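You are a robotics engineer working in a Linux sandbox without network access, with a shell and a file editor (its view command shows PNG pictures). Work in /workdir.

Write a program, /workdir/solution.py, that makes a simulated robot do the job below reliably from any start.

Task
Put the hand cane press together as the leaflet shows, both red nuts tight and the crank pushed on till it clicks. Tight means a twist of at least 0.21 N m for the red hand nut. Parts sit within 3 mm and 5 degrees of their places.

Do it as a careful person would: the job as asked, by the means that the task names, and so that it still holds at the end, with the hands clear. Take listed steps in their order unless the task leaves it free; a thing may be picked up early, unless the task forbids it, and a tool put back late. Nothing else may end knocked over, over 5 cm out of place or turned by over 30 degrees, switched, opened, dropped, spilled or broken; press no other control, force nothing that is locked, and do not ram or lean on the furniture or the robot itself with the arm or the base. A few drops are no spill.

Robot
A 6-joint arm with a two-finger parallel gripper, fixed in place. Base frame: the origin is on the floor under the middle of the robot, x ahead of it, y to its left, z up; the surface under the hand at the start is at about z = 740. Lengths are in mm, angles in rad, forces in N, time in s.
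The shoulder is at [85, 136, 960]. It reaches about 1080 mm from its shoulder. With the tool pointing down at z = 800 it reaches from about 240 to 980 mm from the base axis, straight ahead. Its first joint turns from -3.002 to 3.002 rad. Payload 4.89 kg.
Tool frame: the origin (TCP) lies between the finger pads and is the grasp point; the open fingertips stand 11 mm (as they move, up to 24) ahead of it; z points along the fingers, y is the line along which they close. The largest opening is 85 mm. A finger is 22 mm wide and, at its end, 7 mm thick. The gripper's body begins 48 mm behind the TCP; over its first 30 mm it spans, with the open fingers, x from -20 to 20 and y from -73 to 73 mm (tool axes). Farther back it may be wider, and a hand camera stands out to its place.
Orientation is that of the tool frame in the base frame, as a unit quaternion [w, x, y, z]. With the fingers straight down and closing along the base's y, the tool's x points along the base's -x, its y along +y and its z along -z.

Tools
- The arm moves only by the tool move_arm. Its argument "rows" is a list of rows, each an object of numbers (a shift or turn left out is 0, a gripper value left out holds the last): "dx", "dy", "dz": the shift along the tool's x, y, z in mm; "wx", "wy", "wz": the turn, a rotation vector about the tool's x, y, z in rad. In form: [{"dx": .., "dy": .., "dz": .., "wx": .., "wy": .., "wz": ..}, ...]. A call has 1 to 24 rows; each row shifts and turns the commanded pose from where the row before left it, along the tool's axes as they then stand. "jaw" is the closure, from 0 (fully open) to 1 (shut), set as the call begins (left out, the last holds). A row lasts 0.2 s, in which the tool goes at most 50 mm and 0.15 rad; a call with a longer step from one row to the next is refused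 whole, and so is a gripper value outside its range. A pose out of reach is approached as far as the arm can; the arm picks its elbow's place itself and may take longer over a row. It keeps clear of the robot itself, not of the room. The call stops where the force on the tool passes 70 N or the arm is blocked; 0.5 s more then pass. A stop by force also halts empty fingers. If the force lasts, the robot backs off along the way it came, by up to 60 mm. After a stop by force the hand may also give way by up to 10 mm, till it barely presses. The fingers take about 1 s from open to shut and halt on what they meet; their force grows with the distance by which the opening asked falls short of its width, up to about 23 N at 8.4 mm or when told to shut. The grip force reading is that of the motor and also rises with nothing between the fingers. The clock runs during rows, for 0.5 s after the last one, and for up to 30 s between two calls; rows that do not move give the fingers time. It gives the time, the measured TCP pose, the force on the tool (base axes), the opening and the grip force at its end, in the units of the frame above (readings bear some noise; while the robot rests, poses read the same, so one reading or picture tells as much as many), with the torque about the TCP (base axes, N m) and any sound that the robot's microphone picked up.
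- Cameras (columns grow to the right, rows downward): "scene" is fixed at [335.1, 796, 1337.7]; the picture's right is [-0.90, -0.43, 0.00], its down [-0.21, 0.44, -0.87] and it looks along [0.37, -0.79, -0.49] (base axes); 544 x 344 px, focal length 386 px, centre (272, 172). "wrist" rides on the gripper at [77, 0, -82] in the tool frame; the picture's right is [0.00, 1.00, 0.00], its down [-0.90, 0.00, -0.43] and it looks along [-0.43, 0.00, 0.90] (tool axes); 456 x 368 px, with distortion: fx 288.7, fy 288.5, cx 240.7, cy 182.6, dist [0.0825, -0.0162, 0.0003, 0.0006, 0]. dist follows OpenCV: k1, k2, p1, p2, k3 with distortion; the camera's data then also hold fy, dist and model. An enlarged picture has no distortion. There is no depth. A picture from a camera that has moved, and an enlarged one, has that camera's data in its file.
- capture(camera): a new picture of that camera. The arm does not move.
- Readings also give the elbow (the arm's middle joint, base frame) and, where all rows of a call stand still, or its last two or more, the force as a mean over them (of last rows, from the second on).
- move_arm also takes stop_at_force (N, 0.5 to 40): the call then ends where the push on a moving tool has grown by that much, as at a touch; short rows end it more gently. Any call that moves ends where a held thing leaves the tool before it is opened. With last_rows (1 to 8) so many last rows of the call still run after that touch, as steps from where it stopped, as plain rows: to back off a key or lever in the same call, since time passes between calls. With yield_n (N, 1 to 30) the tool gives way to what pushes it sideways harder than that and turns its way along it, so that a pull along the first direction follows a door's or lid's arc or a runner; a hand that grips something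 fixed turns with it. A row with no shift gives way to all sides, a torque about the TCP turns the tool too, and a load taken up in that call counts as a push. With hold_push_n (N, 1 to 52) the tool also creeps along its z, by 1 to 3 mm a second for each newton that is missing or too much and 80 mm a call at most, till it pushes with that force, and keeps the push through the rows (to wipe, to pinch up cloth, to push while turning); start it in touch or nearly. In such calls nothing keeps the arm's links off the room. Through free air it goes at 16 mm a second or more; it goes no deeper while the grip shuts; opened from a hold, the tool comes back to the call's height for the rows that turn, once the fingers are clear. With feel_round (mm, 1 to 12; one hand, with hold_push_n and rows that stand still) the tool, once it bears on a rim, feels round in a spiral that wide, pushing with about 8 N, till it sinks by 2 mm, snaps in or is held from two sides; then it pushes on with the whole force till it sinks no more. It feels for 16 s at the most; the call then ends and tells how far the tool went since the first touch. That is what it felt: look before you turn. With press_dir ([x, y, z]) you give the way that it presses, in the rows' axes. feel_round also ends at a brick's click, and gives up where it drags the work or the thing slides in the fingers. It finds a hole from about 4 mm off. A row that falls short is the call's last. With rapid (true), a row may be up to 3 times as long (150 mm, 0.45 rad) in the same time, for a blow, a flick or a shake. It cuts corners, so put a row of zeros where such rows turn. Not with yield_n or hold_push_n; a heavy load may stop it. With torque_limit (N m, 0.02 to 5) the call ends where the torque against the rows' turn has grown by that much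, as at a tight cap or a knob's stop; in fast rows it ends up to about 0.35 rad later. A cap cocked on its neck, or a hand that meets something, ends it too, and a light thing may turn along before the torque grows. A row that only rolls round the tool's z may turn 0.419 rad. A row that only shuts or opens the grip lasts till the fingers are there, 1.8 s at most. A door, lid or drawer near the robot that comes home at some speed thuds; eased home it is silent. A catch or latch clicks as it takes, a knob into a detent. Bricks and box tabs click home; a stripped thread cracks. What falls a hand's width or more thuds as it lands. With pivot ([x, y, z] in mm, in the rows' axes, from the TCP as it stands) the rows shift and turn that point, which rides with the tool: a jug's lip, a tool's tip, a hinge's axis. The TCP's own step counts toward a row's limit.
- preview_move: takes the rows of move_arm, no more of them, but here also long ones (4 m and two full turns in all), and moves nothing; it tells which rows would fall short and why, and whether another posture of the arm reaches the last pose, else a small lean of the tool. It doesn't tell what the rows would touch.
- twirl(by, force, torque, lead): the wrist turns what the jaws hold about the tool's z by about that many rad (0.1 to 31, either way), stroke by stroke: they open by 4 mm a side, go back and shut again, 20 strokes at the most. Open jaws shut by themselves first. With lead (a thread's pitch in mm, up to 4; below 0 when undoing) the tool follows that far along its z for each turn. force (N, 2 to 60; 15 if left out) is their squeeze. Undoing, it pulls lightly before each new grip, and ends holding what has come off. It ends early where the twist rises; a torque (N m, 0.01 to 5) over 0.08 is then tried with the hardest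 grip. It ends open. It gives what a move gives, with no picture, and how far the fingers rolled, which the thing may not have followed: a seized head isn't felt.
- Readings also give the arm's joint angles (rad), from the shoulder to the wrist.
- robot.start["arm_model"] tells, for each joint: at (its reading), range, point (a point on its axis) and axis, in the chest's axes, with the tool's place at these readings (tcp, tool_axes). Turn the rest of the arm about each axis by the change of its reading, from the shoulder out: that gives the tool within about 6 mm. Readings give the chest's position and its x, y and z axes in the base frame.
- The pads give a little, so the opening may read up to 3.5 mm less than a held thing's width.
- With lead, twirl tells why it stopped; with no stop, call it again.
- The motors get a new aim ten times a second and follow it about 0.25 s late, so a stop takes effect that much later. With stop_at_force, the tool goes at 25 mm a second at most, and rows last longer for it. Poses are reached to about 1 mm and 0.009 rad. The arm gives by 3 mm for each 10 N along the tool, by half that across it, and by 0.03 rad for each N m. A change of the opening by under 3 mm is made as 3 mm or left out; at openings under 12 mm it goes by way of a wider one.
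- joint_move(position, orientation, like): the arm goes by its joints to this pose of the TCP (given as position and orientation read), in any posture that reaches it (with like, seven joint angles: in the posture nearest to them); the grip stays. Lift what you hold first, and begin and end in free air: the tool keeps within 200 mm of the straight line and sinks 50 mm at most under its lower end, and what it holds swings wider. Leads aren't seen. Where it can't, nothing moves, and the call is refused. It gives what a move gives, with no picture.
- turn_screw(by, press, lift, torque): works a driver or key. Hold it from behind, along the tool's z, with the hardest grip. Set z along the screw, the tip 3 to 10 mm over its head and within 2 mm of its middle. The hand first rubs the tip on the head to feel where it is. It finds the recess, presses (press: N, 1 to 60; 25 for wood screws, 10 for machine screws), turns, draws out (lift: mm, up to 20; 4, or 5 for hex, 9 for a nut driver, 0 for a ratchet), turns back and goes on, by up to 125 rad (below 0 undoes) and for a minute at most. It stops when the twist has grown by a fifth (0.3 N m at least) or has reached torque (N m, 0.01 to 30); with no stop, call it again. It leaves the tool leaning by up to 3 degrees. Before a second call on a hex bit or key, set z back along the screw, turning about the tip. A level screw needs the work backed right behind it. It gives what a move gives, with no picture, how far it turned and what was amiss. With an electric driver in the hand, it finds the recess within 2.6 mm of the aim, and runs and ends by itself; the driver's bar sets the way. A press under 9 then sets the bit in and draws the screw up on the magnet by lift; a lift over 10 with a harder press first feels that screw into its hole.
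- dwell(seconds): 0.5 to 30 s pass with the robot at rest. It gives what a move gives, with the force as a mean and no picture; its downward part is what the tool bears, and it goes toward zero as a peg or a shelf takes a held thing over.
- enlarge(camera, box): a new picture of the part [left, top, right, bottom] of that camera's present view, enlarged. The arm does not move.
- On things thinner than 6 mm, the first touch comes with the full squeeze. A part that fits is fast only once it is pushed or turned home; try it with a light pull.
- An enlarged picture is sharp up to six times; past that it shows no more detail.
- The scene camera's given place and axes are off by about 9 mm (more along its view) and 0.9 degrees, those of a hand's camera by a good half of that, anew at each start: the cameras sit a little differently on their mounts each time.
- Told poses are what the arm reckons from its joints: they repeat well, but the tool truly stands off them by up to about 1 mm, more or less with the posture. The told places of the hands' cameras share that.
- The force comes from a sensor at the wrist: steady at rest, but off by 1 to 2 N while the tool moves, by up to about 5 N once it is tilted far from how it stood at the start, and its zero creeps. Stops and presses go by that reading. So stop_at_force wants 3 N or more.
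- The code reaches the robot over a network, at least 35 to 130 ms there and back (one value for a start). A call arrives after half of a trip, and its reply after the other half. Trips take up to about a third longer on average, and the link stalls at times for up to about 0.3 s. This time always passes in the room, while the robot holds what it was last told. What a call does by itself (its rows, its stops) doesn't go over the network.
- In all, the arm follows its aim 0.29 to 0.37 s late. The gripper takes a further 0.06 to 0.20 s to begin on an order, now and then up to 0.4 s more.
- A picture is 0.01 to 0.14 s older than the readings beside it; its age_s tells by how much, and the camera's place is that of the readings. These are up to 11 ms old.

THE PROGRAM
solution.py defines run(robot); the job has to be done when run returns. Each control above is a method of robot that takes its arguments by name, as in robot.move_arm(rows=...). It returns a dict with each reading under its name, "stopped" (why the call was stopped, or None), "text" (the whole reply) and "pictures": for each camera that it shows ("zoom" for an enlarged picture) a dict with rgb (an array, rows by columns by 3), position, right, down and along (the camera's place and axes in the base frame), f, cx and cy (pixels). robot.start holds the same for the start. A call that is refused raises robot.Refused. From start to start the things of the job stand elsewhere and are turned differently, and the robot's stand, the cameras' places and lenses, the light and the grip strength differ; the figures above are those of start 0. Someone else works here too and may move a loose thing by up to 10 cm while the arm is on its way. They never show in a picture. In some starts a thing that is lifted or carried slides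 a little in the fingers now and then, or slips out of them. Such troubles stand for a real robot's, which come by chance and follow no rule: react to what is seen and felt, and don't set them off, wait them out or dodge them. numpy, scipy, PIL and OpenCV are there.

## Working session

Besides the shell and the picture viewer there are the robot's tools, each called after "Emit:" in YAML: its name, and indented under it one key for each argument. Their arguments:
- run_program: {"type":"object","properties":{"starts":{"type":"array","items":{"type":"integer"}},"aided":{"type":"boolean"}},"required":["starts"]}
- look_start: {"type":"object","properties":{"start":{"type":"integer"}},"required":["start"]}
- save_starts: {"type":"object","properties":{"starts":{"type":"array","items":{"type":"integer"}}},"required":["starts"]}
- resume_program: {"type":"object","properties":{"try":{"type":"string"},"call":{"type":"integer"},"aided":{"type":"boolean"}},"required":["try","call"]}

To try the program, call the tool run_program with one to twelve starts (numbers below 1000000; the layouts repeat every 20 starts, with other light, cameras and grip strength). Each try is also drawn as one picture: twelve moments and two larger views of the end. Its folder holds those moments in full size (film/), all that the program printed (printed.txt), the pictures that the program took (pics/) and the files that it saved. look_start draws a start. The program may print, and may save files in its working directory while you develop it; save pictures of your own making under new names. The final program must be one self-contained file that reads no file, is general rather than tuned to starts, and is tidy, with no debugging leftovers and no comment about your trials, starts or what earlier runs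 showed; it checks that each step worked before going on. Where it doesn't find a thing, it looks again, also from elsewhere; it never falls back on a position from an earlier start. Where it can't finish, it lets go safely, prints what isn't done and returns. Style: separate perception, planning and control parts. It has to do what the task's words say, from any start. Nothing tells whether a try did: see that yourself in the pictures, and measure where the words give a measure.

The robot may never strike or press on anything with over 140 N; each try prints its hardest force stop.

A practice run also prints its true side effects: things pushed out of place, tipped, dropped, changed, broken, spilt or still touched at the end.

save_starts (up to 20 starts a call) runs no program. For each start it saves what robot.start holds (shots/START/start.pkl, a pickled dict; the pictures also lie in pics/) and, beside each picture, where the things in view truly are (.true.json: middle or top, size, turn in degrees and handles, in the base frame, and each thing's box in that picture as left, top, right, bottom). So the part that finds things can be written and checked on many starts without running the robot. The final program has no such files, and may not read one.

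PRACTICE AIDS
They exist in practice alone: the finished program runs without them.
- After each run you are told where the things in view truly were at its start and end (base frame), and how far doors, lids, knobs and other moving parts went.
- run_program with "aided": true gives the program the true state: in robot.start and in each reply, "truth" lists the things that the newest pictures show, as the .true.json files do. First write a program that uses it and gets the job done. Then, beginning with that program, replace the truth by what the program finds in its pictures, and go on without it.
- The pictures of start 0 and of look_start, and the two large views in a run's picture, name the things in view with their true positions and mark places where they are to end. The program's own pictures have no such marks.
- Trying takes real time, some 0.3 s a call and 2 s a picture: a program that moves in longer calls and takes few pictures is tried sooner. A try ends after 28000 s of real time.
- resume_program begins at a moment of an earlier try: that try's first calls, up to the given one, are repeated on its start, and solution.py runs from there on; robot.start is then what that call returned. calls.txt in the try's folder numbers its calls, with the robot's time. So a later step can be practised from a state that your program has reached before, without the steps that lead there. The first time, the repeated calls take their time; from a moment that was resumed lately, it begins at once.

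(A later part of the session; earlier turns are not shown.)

```bash
cd /workdir && ls -la . src dev runs && cat src/10_geometry.py
```

```text
.:
total 40
drwxr-xr-x  9 agent agent 4096 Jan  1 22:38 .
drwxr-xr-x 22 root  root  4096 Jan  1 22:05 ..
drwxr-xr-x  2 agent agent 4096 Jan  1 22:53 dev
drwxr-xr-x  2 agent agent 4096 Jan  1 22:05 pics
drwxr-xr-x  8 agent agent 4096 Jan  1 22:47 runs
drwxr-xr-x 22 agent agent 4096 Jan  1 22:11 shots
-rw-r--r--  1 agent agent 3780 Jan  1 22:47 solution.py
drwxr-xr-x  2 agent agent 4096 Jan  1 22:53 src
drwxr-xr-x  3 agent agent 4096 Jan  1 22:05 start0
drwxr-xr-x  2 agent agent 4096 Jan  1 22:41 v

dev:
total 92
drwxr-xr-x 2 agent agent 4096 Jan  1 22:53 .
drwxr-xr-x 9 agent agent 4096 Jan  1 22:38 ..
-rw-r--r-- 1 agent agent 2491 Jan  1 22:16 base.py
-rwxr-xr-x 1 agent agent  143 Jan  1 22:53 build.sh
-rw-r--r-- 1 agent agent  710 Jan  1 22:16 e1.py
-rw-r--r-- 1 agent agent 1316 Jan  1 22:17 e2.py
-rw-r--r-- 1 agent agent 1568 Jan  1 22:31 e3.py
-rw-r--r-- 1 agent agent 1088 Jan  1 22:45 e4.py
-rw-r--r-- 1 agent agent 1289 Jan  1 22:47 e5.py
-rw-r--r-- 1 agent agent 1968 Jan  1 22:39 frame.pkl
-rw-r--r-- 1 agent agent 2002 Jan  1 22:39 frame2.pkl
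-rw-r--r-- 1 agent agent 7939 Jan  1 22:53 geom_old.py
-rw-r--r-- 1 agent agent 1348 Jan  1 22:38 m_frame.py
-rw-r--r-- 1 agent agent 4716 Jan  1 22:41 m_parts.py
-rw-r--r-- 1 agent agent 5180 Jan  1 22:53 measure.py
-rw-r--r-- 1 agent agent  733 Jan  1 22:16 mos.py
-rw-r--r-- 1 agent agent  725 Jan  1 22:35 pk.py
-rw-r--r-- 1 agent agent  674 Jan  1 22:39 t1.py
-rw-r--r-- 1 agent agent 1015 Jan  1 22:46 t2.py
-rw-r--r-- 1 agent agent  892 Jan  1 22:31 viewlib.py

runs:
total 32
drwxr-xr-x 8 agent agent 4096 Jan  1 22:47 .
drwxr-xr-x 9 agent agent 4096 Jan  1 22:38 ..
drwxr-xr-x 4 agent agent 4096 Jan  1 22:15 002_start0
drwxr-xr-x 4 agent agent 4096 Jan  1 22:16 003_start0
drwxr-xr-x 4 agent agent 4096 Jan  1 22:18 004_start0
drwxr-xr-x 4 agent agent 4096 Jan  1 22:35 005_start0
drwxr-xr-x 4 agent agent 4096 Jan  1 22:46 006_start0
drwxr-xr-x 4 agent agent 4096 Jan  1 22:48 007_start0

src:
total 28
drwxr-xr-x 2 agent agent  4096 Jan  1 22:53 .
drwxr-xr-x 9 agent agent  4096 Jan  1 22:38 ..
-rw-r--r-- 1 agent agent 10221 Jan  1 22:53 10_geometry.py
-rw-r--r-- 1 agent agent  7235 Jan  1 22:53 20_parts.py
import itertools
from dataclasses import dataclass, field
from functools import cached_property, lru_cache

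import cv2
import numpy as np
from scipy.spatial.transform import Rotation

# ======================================================================================
# GEOMETRY.  Poses are 4 x 4 matrices; lengths are in mm and angles in rad.
# ======================================================================================

X, Y, Z = np.eye(3)
SAME = np.eye(4)
SIDES = (1, -1)


def turn(rotvec):
    return cv2.Rodrigues(np.array(rotvec, float))[0]


def rotvec_of(rotation):
    return Rotation.from_matrix(rotation).as_rotvec()


def pose(position=(0, 0, 0), rotation=SAME[:3, :3]):
    result = np.eye(4)
    result[:3, :3], result[:3, 3] = rotation, position
    return result


def shift(x=0.0, y=0.0, z=0.0):
    return pose((x, y, z))


def spin(axis, angle):
    return pose(rotation=turn(np.asarray(axis, float) * angle))


def nudge(six):
    """A motion given as three shifts and a rotation vector."""
    return pose(six[:3], turn(six[3:]))


def six_of(motion):
    return np.r_[motion[:3, 3], rotvec_of(motion[:3, :3])]


def inverse(motion):
    return pose(-motion[:3, :3].T @ motion[:3, 3], motion[:3, :3].T)


def carry(motion, points):
    return np.asarray(points, float) @ motion[:3, :3].T + motion[:3, 3]


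def gap(first, second):
    """Distance and angle between two poses."""
    cosine = (np.sum(first[:3, :3] * second[:3, :3]) - 1) / 2
    return float(np.linalg.norm(first[:3, 3] - second[:3, 3])), float(np.arccos(np.clip(cosine, -1, 1)))


def bearing_of(vector):
    return float(np.arctan2(vector[1], vector[0]))


def wrap(angle):
    return (angle + np.pi) % (2 * np.pi) - np.pi


def unit(vectors):
    vectors = np.asarray(vectors, float)
    return vectors / np.maximum(np.linalg.norm(vectors, axis=-1, keepdims=True), 1e-12)


def swing(start, end):
    """The smallest rotation that takes one direction to another, as a rotation vector."""
    axis = np.cross(start, end)
    return unit(axis) * np.arctan2(np.linalg.norm(axis), np.dot(start, end))


class Shape:
    """A rigid body made of convex solids, with the edges by which a camera sees it."""

    def __init__(self):
        self.solids = []      # (face normals, face offsets, corners) of each convex solid
        self.lines = []       # (start, end, one face's normal, the other face's normal)
        self.barrels = []     # (start, end, radius) of round walls, seen by their outline
        self._creases = {}

    def prism(self, outline, axis, ends, edges=True):
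        """A convex outline, given in the two axes that follow `axis`, drawn out along it."""
        flat = np.asarray(outline, float)
        low, high = sorted(ends)
        rings = [np.roll(np.c_[np.full(len(flat), end), flat], axis, 1) for end in (low, high)]
        along = np.eye(3)[axis]
        walls = unit(np.cross(np.roll(rings[0], -1, 0) - rings[0], along))
        walls *= np.sign(np.sum(walls * (rings[0] - rings[0].mean(0)), 1))[:, None]
        self.solids.append((np.vstack([walls, -along, along]),
                            np.r_[np.sum(walls * rings[0], 1), -low, high], np.vstack(rings)))
        for i in range(len(flat) if edges else 0):
            self.lines += [(ring[i - 1], ring[i], walls[i - 1], cap)
                           for ring, cap in zip(rings, (-along, along))]
            if walls[i - 1] @ walls[i] < 0.85:
                self.lines.append((rings[0][i], rings[1][i], walls[i - 1], walls[i]))
        return self

    def box(self, xs, ys, zs, edges=True):
        return self.prism([(xs[0], ys[0]), (xs[1], ys[0]), (xs[1], ys[1]), (xs[0], ys[1])], 2, zs, edges)

    def trace(self, points):
        """A visible line that is no edge of a solid, such as the rim of a hole."""
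        points = np.asarray(points, float)
        self.lines += [(start, end, np.zeros(3), np.zeros(3)) for start, end in zip(points, points[1:])]
        return self

    def ring(self, centre, axis, radius, arc=(0.0, 2 * np.pi)):
        angles = np.linspace(*arc, 37)
        flat = radius * np.c_[np.zeros(len(angles)), np.cos(angles), np.sin(angles)]
        return self.trace(np.roll(flat, axis, 1) + centre)

    def rod(self, centre, axis, ends, radius, bevels=(0.0, 0.0), rims=(True, True)):
        """A cylinder through `centre`, which is given in the two axes that follow `axis`."""
        def on_axis(place):
            return np.roll([place, *centre], axis).astype(float)

        angles = np.arange(16) * np.pi / 8
        circle = np.c_[np.cos(angles), np.sin(angles)]
        shoulders = ends[0] + bevels[0], ends[1] - bevels[1]
        self.prism(centre + radius * circle, axis, shoulders, edges=False)
        self.barrels.append((on_axis(shoulders[0]), on_axis(shoulders[1]), radius))
        for face, shoulder, bevel, rim in zip(ends, shoulders, bevels, rims):
            if rim:
                self.ring(on_axis(shoulder), axis, radius)
            if bevel:
                self.prism(centre + (radius - bevel) * circle, axis, (face, shoulder), edges=False)
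                self.ring(on_axis(face), axis, radius - bevel)
        return self

    @cached_property
    def faces(self):
        normals, offsets, _ = zip(*self.solids)
        return np.vstack(normals), np.concatenate(offsets), np.cumsum([0, *map(len, offsets)])[:-1]

    @cached_property
    def corners(self):
        return np.vstack([corners for _, _, corners in self.solids])

    @cached_property
    def middle(self):
        return (self.corners.min(0) + self.corners.max(0)) / 2

    @cached_property
    def radius(self):
        return float(np.linalg.norm(self.corners - self.middle, axis=1).max())

    @cached_property
    def skin(self):
        """Points all over the solids' edges, for clearance checks."""
        points = []
        for _, _, corners in self.solids:
            rings = corners.reshape(2, -1, 3)
            for start, end in zip(np.vstack([corners, rings[0]]),
                                  np.vstack([*np.roll(rings, 1, 1), rings[1]])):
                points.append(np.linspace(start, end, 2 + int(np.linalg.norm(end - start) / 9)))
        return np.unique(np.vstack(points).round(2), axis=0)

    def depth(self, points):
        """How far points lie inside the body; negative outside."""
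        normals, offsets, firsts = self.faces
        return np.minimum.reduceat(offsets[:, None] - normals @ points.T, firsts).max(0)

    def hides(self, points, eye, slack=0.3):
        """Whether the body stands between each point and the eye."""
        normals, offsets, firsts = self.faces
        rate = normals @ (eye - points).T + 1e-9
        reach = (offsets[:, None] - slack - normals @ points.T) / rate
        enter = np.maximum.reduceat(np.where(rate < 0, reach, 0.0), firsts)
        leave = np.minimum.reduceat(np.where(rate > 0, reach, 1.0), firsts)
        return (enter < leave).any(0)

    def creases(self, spacing):
        """Points and directions along the edges that are left where the solids join."""
        if spacing not in self._creases:
            table = np.array(self.lines)
            lengths = np.linalg.norm(table[:, 1] - table[:, 0], axis=1)
            totals = np.cumsum(lengths)
            places = np.arange(spacing / 2, totals[-1], spacing)
            index = np.searchsorted(totals, places)
            start, end, one, other = table[index].transpose(1, 0, 2)
            points = end + ((totals[index] - places) / lengths[index])[:, None] * (start - end)
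            outward, sideways = unit(one + other), unit(one - other)
            filled = sum(self.depth(points + 0.4 * probe) > 0
                         for probe in (outward, -outward, sideways, -sideways))
            keep = ~one.any(1) | (filled % 2 == 1)
            self._creases[spacing] = points[keep], unit(end - start)[keep]
        return self._creases[spacing]

    def edges_from(self, eye, spacing):
        """Points and directions along all edges and outlines that the body shows to the eye."""
        points, directions = ([table] for table in self.creases(spacing))
        for start, end, radius in self.barrels:
            along = unit(end - start)
            toward = eye - start - along * ((eye - start) @ along)
            lean = radius / max(np.linalg.norm(toward), radius + 1e-6)
            count = max(1, round(np.linalg.norm(end - start) / spacing))
            spine = start + np.outer((np.arange(count) + 0.5) / count, end - start)
            sideways = np.sqrt(1 - lean ** 2) * np.cross(along, unit(toward))
            points += [spine + radius * (lean * unit(toward) + side * sideways) for side in SIDES]
            directions.append(np.tile(along, (2 * count, 1)))
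        points, directions = np.vstack(points), np.vstack(directions)
        shown = ~self.hides(points, eye)
        return points[shown], directions[shown]


@dataclass(eq=False)
class Body:
    """A shape at a place."""
    shape: Shape
    pose: np.ndarray

    @property
    def middle(self):
        return carry(self.pose, self.shape.middle)

    def depth(self, points):
        return self.shape.depth(carry(inverse(self.pose), points))

    def hides(self, points, eye):
        back = inverse(self.pose)
        return self.shape.hides(carry(back, points), carry(back, eye))

    def clearance(self, other, enough=30.0):
        """The least gap to another body, told up to `enough`; negative where they overlap."""
        least = enough
        if np.linalg.norm(self.middle - other.middle) < self.shape.radius + other.shape.radius + enough:
            for one, two in ((self, other), (other, self)):
                points = carry(inverse(two.pose) @ one.pose, one.shape.skin)
                corners = two.shape.corners
                points = points[((points > corners.min(0) - enough) & (points < corners.max(0) + enough)).all(1)]
                if len(points):
                    least = min(least, -float(two.shape.depth(points).max()))
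        return least

    def lowest(self):
        return float(carry(self.pose, self.shape.corners)[:, 2].min())

    def highest(self):
        return float(carry(self.pose, self.shape.corners)[:, 2].max())
```

```bash
cd /workdir && cat src/20_parts.py && cat dev/measure.py && cat dev/base.py && cat dev/build.sh
```

```text
# ======================================================================================
# THE PRESS AND THE HAND.  The press's own axes start on the table under its middle:
# x runs from the feed side to the back, y towards the gears and z up.
# ======================================================================================

TABLE_Z = 740.0
PLATE_TOP = 10.0
LOWER_AXIS = 78.5
UPPER_AXIS = 128.5
POST_TOP = 168.5
BRIDGE_TOP = 176.5
STUD_TOP = 189.6
CHEEK_Y = 62.0
STUD_X = 26.1
GUARD_SEAT = (-39.2, 0.0, 60.0)
RAIL_TOP = 125.0
COLLAR_Y = -81.0
SHAFT_END_Y = -99.0
CRANK_THROW = 56.0
HUB_LENGTH = 27.0


def both(half):
    return -half, half


def add_rails(shape):
    for side in SIDES:
        shape.box((-46.3, -42.4), (side * 54.1, side * 69.8), (56.5, 118.3))
        shape.box((-42.4, -35.8), (side * 62.6, side * 69.8), (56.5, 118.3))
        shape.prism([(118.3, -46.3), (118.3, -42.4), (RAIL_TOP, -45.3), (RAIL_TOP, -47.3)], 1,
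                    (side * 54.1, side * 69.8), edges=False)
    return shape


def frame_shape():
    shape = Shape().box(both(74.6), both(82.7), (0, 9.4), edges=False)
    shape.trace([(74.6 * a, 82.7 * b, 9.0) for a, b in ((1, 1), (1, -1), (-1, -1), (-1, 1), (1, 1))])
    shape.trace([(63.9 * a, 50.0 * b, 14.2) for a, b in ((1, 1), (1, -1), (-1, -1), (-1, 1), (1, 1))])
    sixths = np.arange(6) * np.pi / 3
    for side in SIDES:
        cheek = side * 54.15, side * 69.8
        shape.box(both(35.8), cheek, (9.4, 71.5))
        shape.rod((side * STUD_X, side * CHEEK_Y), 2, (POST_TOP, STUD_TOP), 4.0, (0, 1.0), (False, True))
        for end in SIDES:
            shape.prism([(71.5, end * 15.05), (POST_TOP - 3.9, end * 15.05), (POST_TOP, end * 18.0),
                         (POST_TOP, end * 35.8), (71.5, end * 35.8)], 1, cheek)
            shape.prism(np.c_[end * 62 + 5 * np.cos(sixths), side * 70 + 5 * np.sin(sixths)], 2, (9.4, 15.5))
    return add_rails(shape)


def pan_shape():
    quarter = np.linspace(0, np.pi / 2, 4)
    outline = np.vstack([np.c_[a * 54.4 + 7 * np.cos(quarter + i * np.pi / 2),
                               b * 40.4 + 7 * np.sin(quarter + i * np.pi / 2)]
                         for i, (a, b) in enumerate(((1, 1), (-1, 1), (-1, -1), (1, -1)))])
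    shape = Shape().prism(outline, 2, (0, 2), edges=False)
    for side in SIDES:
        shape.box((side * 60.0, side * 61.5), both(43), (2, 25), edges=False)
        shape.box(both(57), (side * 46.0, side * 47.5), (2, 25), edges=False)
    return shape.trace(np.c_[np.vstack([outline, outline[:1]]), np.full(len(outline) + 1, 25.3)])


def sieve_shape():
    shape = Shape().box(both(56.7), both(42.7), (13.2, 14.8), edges=False)
    shape.trace([(56.7 * a, 42.7 * b, 14.8) for a, b in ((1, 1), (1, -1), (-1, -1), (-1, 1), (1, 1))])
    for side in SIDES:
        shape.box((side * 50.5, side * 53.5), both(15), (14.8, 35.8))
        shape.box(both(50), (side * 34.3, side * 37.3), (0, 13.2), edges=False)
    return shape


def roller_shape(long_shaft):
    shape = Shape().rod((0, 0), 1, both(49), 23.9, (3, 3))
    shape.rod((0, 0), 1, (49, 76.5), 7, rims=(False, True)).rod((0, 0), 1, (76.5, 87.5), 25.8)
    if not long_shaft:
        return shape.rod((0, 0), 1, (-72.8, -49), 7, rims=(True, False))
    shape.rod((0, 0), 1, (-76.4, -49), 7, rims=(False, False))
    shape.rod((0, 0), 1, (COLLAR_Y, -76.4), 10.5, (1.5, 1.5))
    return shape.rod((0, 0), 1, (SHAFT_END_Y, COLLAR_Y), 6, (1.6, 0), (True, False))


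def bearing_shape(height, notches):
    shape = Shape()
    for end in SIDES:
        shape.box((end * 7.8, end * 14.45), both(11.5), (0, height))
        for side in SIDES:
            shape.box((end * 14.45, end * 19.95), (side * 8.6, side * 11.5), (0, height))
    shape.box(both(7.8), both(11.5), (7.5, height - 7.5 * (notches - 1)), edges=notches == 1)
    for side in SIDES:
        shape.ring((0, side * 11.5, -0.3), 1, 7.8, both(1.2))
        if notches == 2:
            shape.ring((0, side * 11.5, height + 0.3), 1, 7.8, (np.pi - 1.2, np.pi + 1.2))
    return shape


def guard_shape():
    shape = Shape().box(both(2), both(60.9), (0, 85.8))
    return shape.ring((2, 0, 43), 0, 16.2).ring((-2, 0, 43), 0, 16.2)


def stand_shape():
    shape = Shape().box(both(25), both(44.8), (0, 5.9))
    for side in SIDES:
        shape.box((side * 3.4, side * 13.8), both(44.8), (5.9, 25.6))
    return shape


def cradle_shape():
    """The part of the rollers' cradle that is under one roller, from the roller's axis."""
    shape = Shape().box(both(33), both(68), (-40, -34))
    for side in SIDES:
        shape.box(both(20), (side * 55, side * 66), (-34, 0))
    return shape


def bridge_shape():
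    shape = Shape().box(both(14.7), both(48.1), (0, 8)).box(both(5.8), both(34.6), (8, 24))
    for side in SIDES:
        shape.box(both(36.8), (side * 48.1, side * 75.8), (0, 8))
        shape.ring((side * STUD_X, side * CHEEK_Y, 8), 2, 4.9)
    return shape


def nut_shape():
    shape = Shape().rod((0, 0), 2, (8, 20.2), 15.85, (0, 1.8), (True, False))
    return shape.rod((0, 0), 2, (0, 8), 9.3, rims=(True, False)).ring((0, 0, 20.2), 2, 4.37)


def crank_shape():
    """From the mouth of the hub, whose bore opens towards +y; the arm runs along +x."""
    shape = Shape().rod((0, 0), 1, (-HUB_LENGTH, 0), 12, (2, 0))
    shape.box((10, 63.6), (-20.4, -12.7), both(7.7))
    return shape.rod((0, CRANK_THROW), 1, (-76, -23), 12, (3, 3))


def leaflet_shape():
    """From the middle of its lower edge; it leans back along +x."""
    shape = Shape().prism([(0, 0), (265, 134), (0, 193)], 1, both(210), edges=False)
    return shape.trace([(0, 210, 1), (134, 210, 265), (134, -210, 265), (0, -210, 1), (0, 210, 1)])


FULL_OPENING = 85.0
PAD_LENGTH = 37.0


def tip_reach(opening):
    """How far the fingertips stand ahead of the TCP; they swing on links 57 mm long."""
    return 24.3 - 57.15 * (1 - np.sqrt(1 - ((opening - 10.5) / 114.3) ** 2))


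@lru_cache(maxsize=None)
def hand_shape(opening):
    """The gripper with its camera, in the tool's axes."""
    tip, inner = tip_reach(opening), opening / 2
    shape = Shape().rod((0, 0), 2, (-200, -100), 39)
    shape.prism([(-20, -49), (20, -49), (42, -82), (38, -100), (-38, -100), (-42, -82)], 0, both(19))
    shape.box((-56, -35), both(13), (-120, -81))
    shape.prism([(-79, 88), (-90, 66), (-114, 77), (-103, 100)], 1, both(13))
    shape.prism([(-97, 74), (-116, 35), (-126, 35), (-107, 78)], 1, both(6))
    elbow = 61 + 0.12 * opening, -62 - 0.3 * opening
    for side in SIDES:
        shape.box(both(11), (side * inner, side * (inner + 7.2)), (tip - PAD_LENGTH, tip))
        shape.box(both(8), (side * (inner + 7), side * (inner + 13.5)), (tip - PAD_LENGTH, tip - 6))
        shape.prism([(side * y, z) for y, z in ((inner + 1, tip - PAD_LENGTH), (inner + 15, tip - 35),
                     (inner + 31, tip - 44), elbow, (elbow[0] - 8, elbow[1] - 11), (inner + 1, tip - 48))],
                    0, both(14.5))
        shape.prism([(side * y, z) for y, z in ((inner + 1, tip - 39), (inner + 13, tip - 39), (19, -82),
                                                (6.5, -82))], 0, both(19.5))
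    return shape


def hand_at(tool, opening):
    return Body(hand_shape(int(round(opening))), tool)
"""dev tool: joint fit of dims, poses and camera mount on saved pictures"""
import sys,json,glob,pickle
exec(open('/workdir/dev/geom_old.py').read())
from PIL import Image
from scipy.optimize import least_squares
class V:
    def __init__(s,rgb,d,name=''):
        s.rgb=rgb; s.name=name
        R=np.stack([d['right'],d['down'],d['along']],1); R=Rotation.from_matrix(R).as_matrix()
        s.T=pose(d['position'],R); s.f=d['f']; s.c=np.array([d['cx'],d['cy']])
        s.img=cv2.GaussianBlur(np.sqrt(rgb.astype(np.float32)*255),(0,0),0.8)
    def proj(s,q,off=-0.5): return q[:,:2]/q[:,2:]*s.f+s.c+off
def load_png(f): return V(np.array(Image.open(f).convert('RGB')),json.load(open(f[:-4]+'.json')),f.split('/')[-1][:-4])
def load_pkl(f):
    p=list(pickle.load(open(f,'rb'))['pictures'].values())[0]; return V(p['rgb'],p,f.split('/')[-1][:-4])
def profiles(v,uv,n,L):
    t=np.c_[-n[:,1],n[:,0]]; o=np.arange(-L-2,L+2.01,1.)
    acc=0
    for k in (-2,-1,0,1,2):
        m=(uv[:,None]+o[None,:,None]*n[:,None]+k*t[:,None]).astype(np.float32)
        acc=acc+cv2.remap(v.img,m[...,0],m[...,1],cv2.INTER_LINEAR,borderMode=cv2.BORDER_REPLICATE)
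    g=np.linalg.norm(acc[:,2:]-acc[:,:-2],axis=2)/10
    return o[1:-1],g
def match(v,uv,n,sig):
    o,g=profiles(v,uv,n,int(3*sig)+1)
    a,b,c=g[:,:-2],g[:,1:-1],g[:,2:]
    pk=(b>=a)&(b>c); off=o[1:-1]+0.5*(a-c)/np.minimum(a-2*b+c,-1e-6)
    sc=np.where(pk,b/(b+8)*np.exp(-0.5*(np.clip(off,-99,99)/(1.5*sig))**2),0)
    i=sc.argmax(1); r=np.arange(len(uv))
    return np.clip(off[r,i],-99,99),np.where((b[r,i]>2.0)&pk[r,i],b[r,i]/(b[r,i]+6),0)
def solve(views,build,dims,free,T0,dof,mount,free_mount=False,sigs=(8,5,3,2,1.5,1.2,1.2),sp=1.5,per_view=0.3,off=-0.5,verbose=True):
    dims=dict(dims); nv=len(views)
    x=np.r_[np.zeros(len(dof)),mount,[dims[k] for k in free],np.zeros(3*nv)]; nd=len(dof)
    def unpack(x):
        six=np.zeros(6); six[list(dof)]=x[:nd]; d=dict(dims); d.update(zip(free,x[nd+6:nd+6+len(free)]))
        return T0@nudge(six),x[nd:nd+6],d,x[nd+6+len(free):].reshape(-1,3)
    def toCam(x,i):
        T,m,d,pv=unpack(x); return inverse(pose(pv[i])@views[i].T@nudge(m))@T
    for sig in sigs:
        T,m,d,pv=unpack(x); S=build(d); P,D,idx,sh=S.creases(sp); obs=[]
        nb=[max(1,round(np.linalg.norm(e-s_)/sp)) for s_,e,r in S.barrels]
        def pts(S2,eye):
            tb=np.array(S2.lines); A=tb[idx,0]+sh[:,None]*(tb[idx,1]-tb[idx,0]); out=[A]
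            for (s_,e,r),k in zip(S2.barrels,nb):
                q=Shape(); q.barrels=[(s_,e,r)]; out.append(q.outlines(eye,np.linalg.norm(e-s_)/k)[0])
            return np.vstack(out)
        Sd=[]
        for k in free:
            d2=dict(d); d2[k]+=0.01; Sd.append(build(d2))
        J=[];r=[];W=[]
        for i,v in enumerate(views):
            M=toCam(x,i); eye=inverse(M)[:3,3]
            Pa=pts(S,eye); Da=np.vstack([D,S.outlines(eye,sp)[1]])
            uv=v.proj(carry(M,Pa),off); t=v.proj(carry(M,Pa+0.1*Da),off)-uv; ok=np.linalg.norm(t,axis=1)>0.03*v.f/carry(M,Pa)[:,2]; t=unit(t); n=np.c_[-t[:,1],t[:,0]]
            ok&=~S.hides(Pa,eye)&(uv>4).all(1)&(uv<np.array(v.rgb.shape[1::-1])-5).all(1)
            if ok.sum()<3: continue
            uv,n=uv[ok],n[ok]; o,w=match(v,uv,n,sig)
            Ji=np.zeros((len(uv),len(x)))
            for j in list(range(nd+6))+list(range(nd+6+len(free)+3*i,nd+6+len(free)+3*i+3)):
                x2=x.copy(); x2[j]+=1e-5; Ji[:,j]=np.sum((v.proj(carry(toCam(x2,i),Pa[ok]),off)-uv)*n,1)/1e-5
            for j,S2 in enumerate(Sd): Ji[:,nd+6+j]=np.sum((v.proj(carry(M,pts(S2,eye)[ok]),off)-uv)*n,1)/0.01
            J.append(Ji); r.append(o); W.append(w)
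        J=np.vstack(J); r=np.concatenate(r); W=np.concatenate(W)
        pr=np.r_[np.full(nd,1e-4),np.full(6,1e-4 if free_mount else 1e12),np.full(len(free),0.05),np.full(3*nv,10/per_view**2)]
        dx=np.zeros(len(x)); x0=x.copy(); x0[-3*nv:]=0
        for it in range(8):
            e=r-J@dx; w=W/(1+(e/(0.6*sig))**2)**2
            dx=np.linalg.solve(J.T@(J*w[:,None])+np.diag(pr),J.T@(w*r)-pr*(x-x0))
        x=x+dx
    T,m,d,pv=unpack(x)
    if verbose:
        print('n',len(r),'inl',np.mean((np.abs(e)<1)&(W>0)).round(2),'med',np.median(np.abs(e[W>0])).round(3))
        print('pose',T[:3,3].round(2),np.degrees(rotvec_of(T[:3,:3])).round(2),'mount',m[:3].round(2),m[3:].round(5))
        print({k:round(float(d[k]),2) for k in free}); print('per view rms',pv.std(0).round(2), np.abs(pv).max(0).round(2))
    return T,m,d,pv
def overlay(views,S,T,m,out,pv=None,n=4,scale=1.,off=-0.5,sp=1.5):
    ims=[]
    for i,v in enumerate(views):
        M=inverse(pose(pv[i] if pv is not None else (0,0,0))@v.T@nudge(m))@T
        P,D=S.seen_from(inverse(M)[:3,3],sp); uv=(v.proj(carry(M,P),off)+0.5)*scale-0.5
        im=cv2.resize(v.rgb,None,fx=scale,fy=scale,interpolation=cv2.INTER_CUBIC)
        for u in uv:
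            a,b=int(round(u[0])),int(round(u[1]))
            if 0<=a<im.shape[1] and 0<=b<im.shape[0]: im[b:b+1+(scale>1.4),a:a+1+(scale>1.4)]=(255,0,255)
        ims.append(im[::-1,::-1])
    while len(ims)%n: ims.append(ims[0]*0)
    Image.fromarray(np.vstack([np.hstack(ims[i:i+n]) for i in range(0,len(ims),n)])).save(out)
import numpy as np, cv2, pickle, time
from scipy.spatial.transform import Rotation as Rot

def quat_R(q): return Rot.from_quat([q[1],q[2],q[3],q[0]]).as_matrix()
def R_quat(R):
    q=Rot.from_matrix(R).as_quat(); return [float(q[3]),float(q[0]),float(q[1]),float(q[2])]
def Rz(a): return Rot.from_rotvec([0,0,a]).as_matrix()
DOWN=np.diag([-1.,1,-1])
def down(yaw): return Rz(yaw)@DOWN
CAMP=np.array([77.,0,-82]); 
CAMR=np.array([[0,1,0],[-0.903,0,-0.43],[-0.43,0,0.903]]).T
def look_pose(eye,target,right):
    eye=np.array(eye,float); a=np.array(target,float)-eye; a/=np.linalg.norm(a)
    r=np.array(right,float); r-=a*(r@a); r/=np.linalg.norm(r); d=np.cross(a,r)
    R=np.stack([r,d,a],1)@CAMR.T
    R=Rot.from_matrix(R).as_matrix()
    return eye-R@CAMP,R
class Arm:
    def __init__(s,robot):
        s.r=robot; s.take(robot.start); s.n=0
    def take(s,o):
        s.o=o; s.p=np.array(o['position'],float); s.R=quat_R(o['orientation']); return o
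    def rows(s,p,R,step=45.,turn=0.14,p0=None,R0=None):
        p0=s.p if p0 is None else p0; R0=s.R if R0 is None else R0
        d=np.array(p,float)-p0; w=Rot.from_matrix(R0.T@R).as_rotvec()
        n=max(1,int(np.ceil(max(np.linalg.norm(d)/step,np.linalg.norm(w)/turn))))
        out=[]
        for i in range(n):
            Ri=R0@Rot.from_rotvec(w*i/n).as_matrix(); t=Ri.T@d/n
            out.append(dict(dx=t[0],dy=t[1],dz=t[2],wx=w[0]/n,wy=w[1]/n,wz=w[2]/n))
        return [{k:float(v) for k,v in r.items()} for r in out]
    def go(s,p,R=None,step=45.,turn=0.14,**kw):
        R=s.R if R is None else R
        rows=s.rows(p,R,step,turn)
        for i in range(0,len(rows),24):
            o=s.take(s.r.move_arm(rows=rows[i:i+24],**kw))
            if o['stopped']: print('STOP',o['stopped']); break
        print('go',np.round(p,1),'err',np.round(s.p-p,2),np.round(Rot.from_matrix(s.R@R.T).as_rotvec(),4),'t',o['clock'])
        return o
    def save(s,o,name):
        pickle.dump({k:v for k,v in o.items()},open(name+'.pkl','wb'))
    def zoom(s,box,name,cam='wrist'):
        o=s.r.enlarge(camera=cam,box=[int(b) for b in box]); s.save(o,name); return o
    def zoom_at(s,P,half,name):
        """half: half width in mm at the point"""
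        c=s.p+s.R@CAMP; C=s.R@CAMR; q=C.T@(np.array(P,float)-c)
        x,y=q[:2]/q[2]; r2=x*x+y*y; k=1+0.0825*r2-0.0162*r2*r2
        u,v=240.7+288.7*x*k,182.6+288.5*y*k; h=half/q[2]*288.7
        b=[max(0,u-h),max(0,v-h*0.81),min(456,u+h),min(368,v+h*0.81)]
        return s.zoom(b,name)
#!/bin/bash
# usage: build.sh [extra dev file]  -> solution.py
cd /workdir; cat src/*.py "$@" > solution.py; python3 -m py_compile solution.py
```

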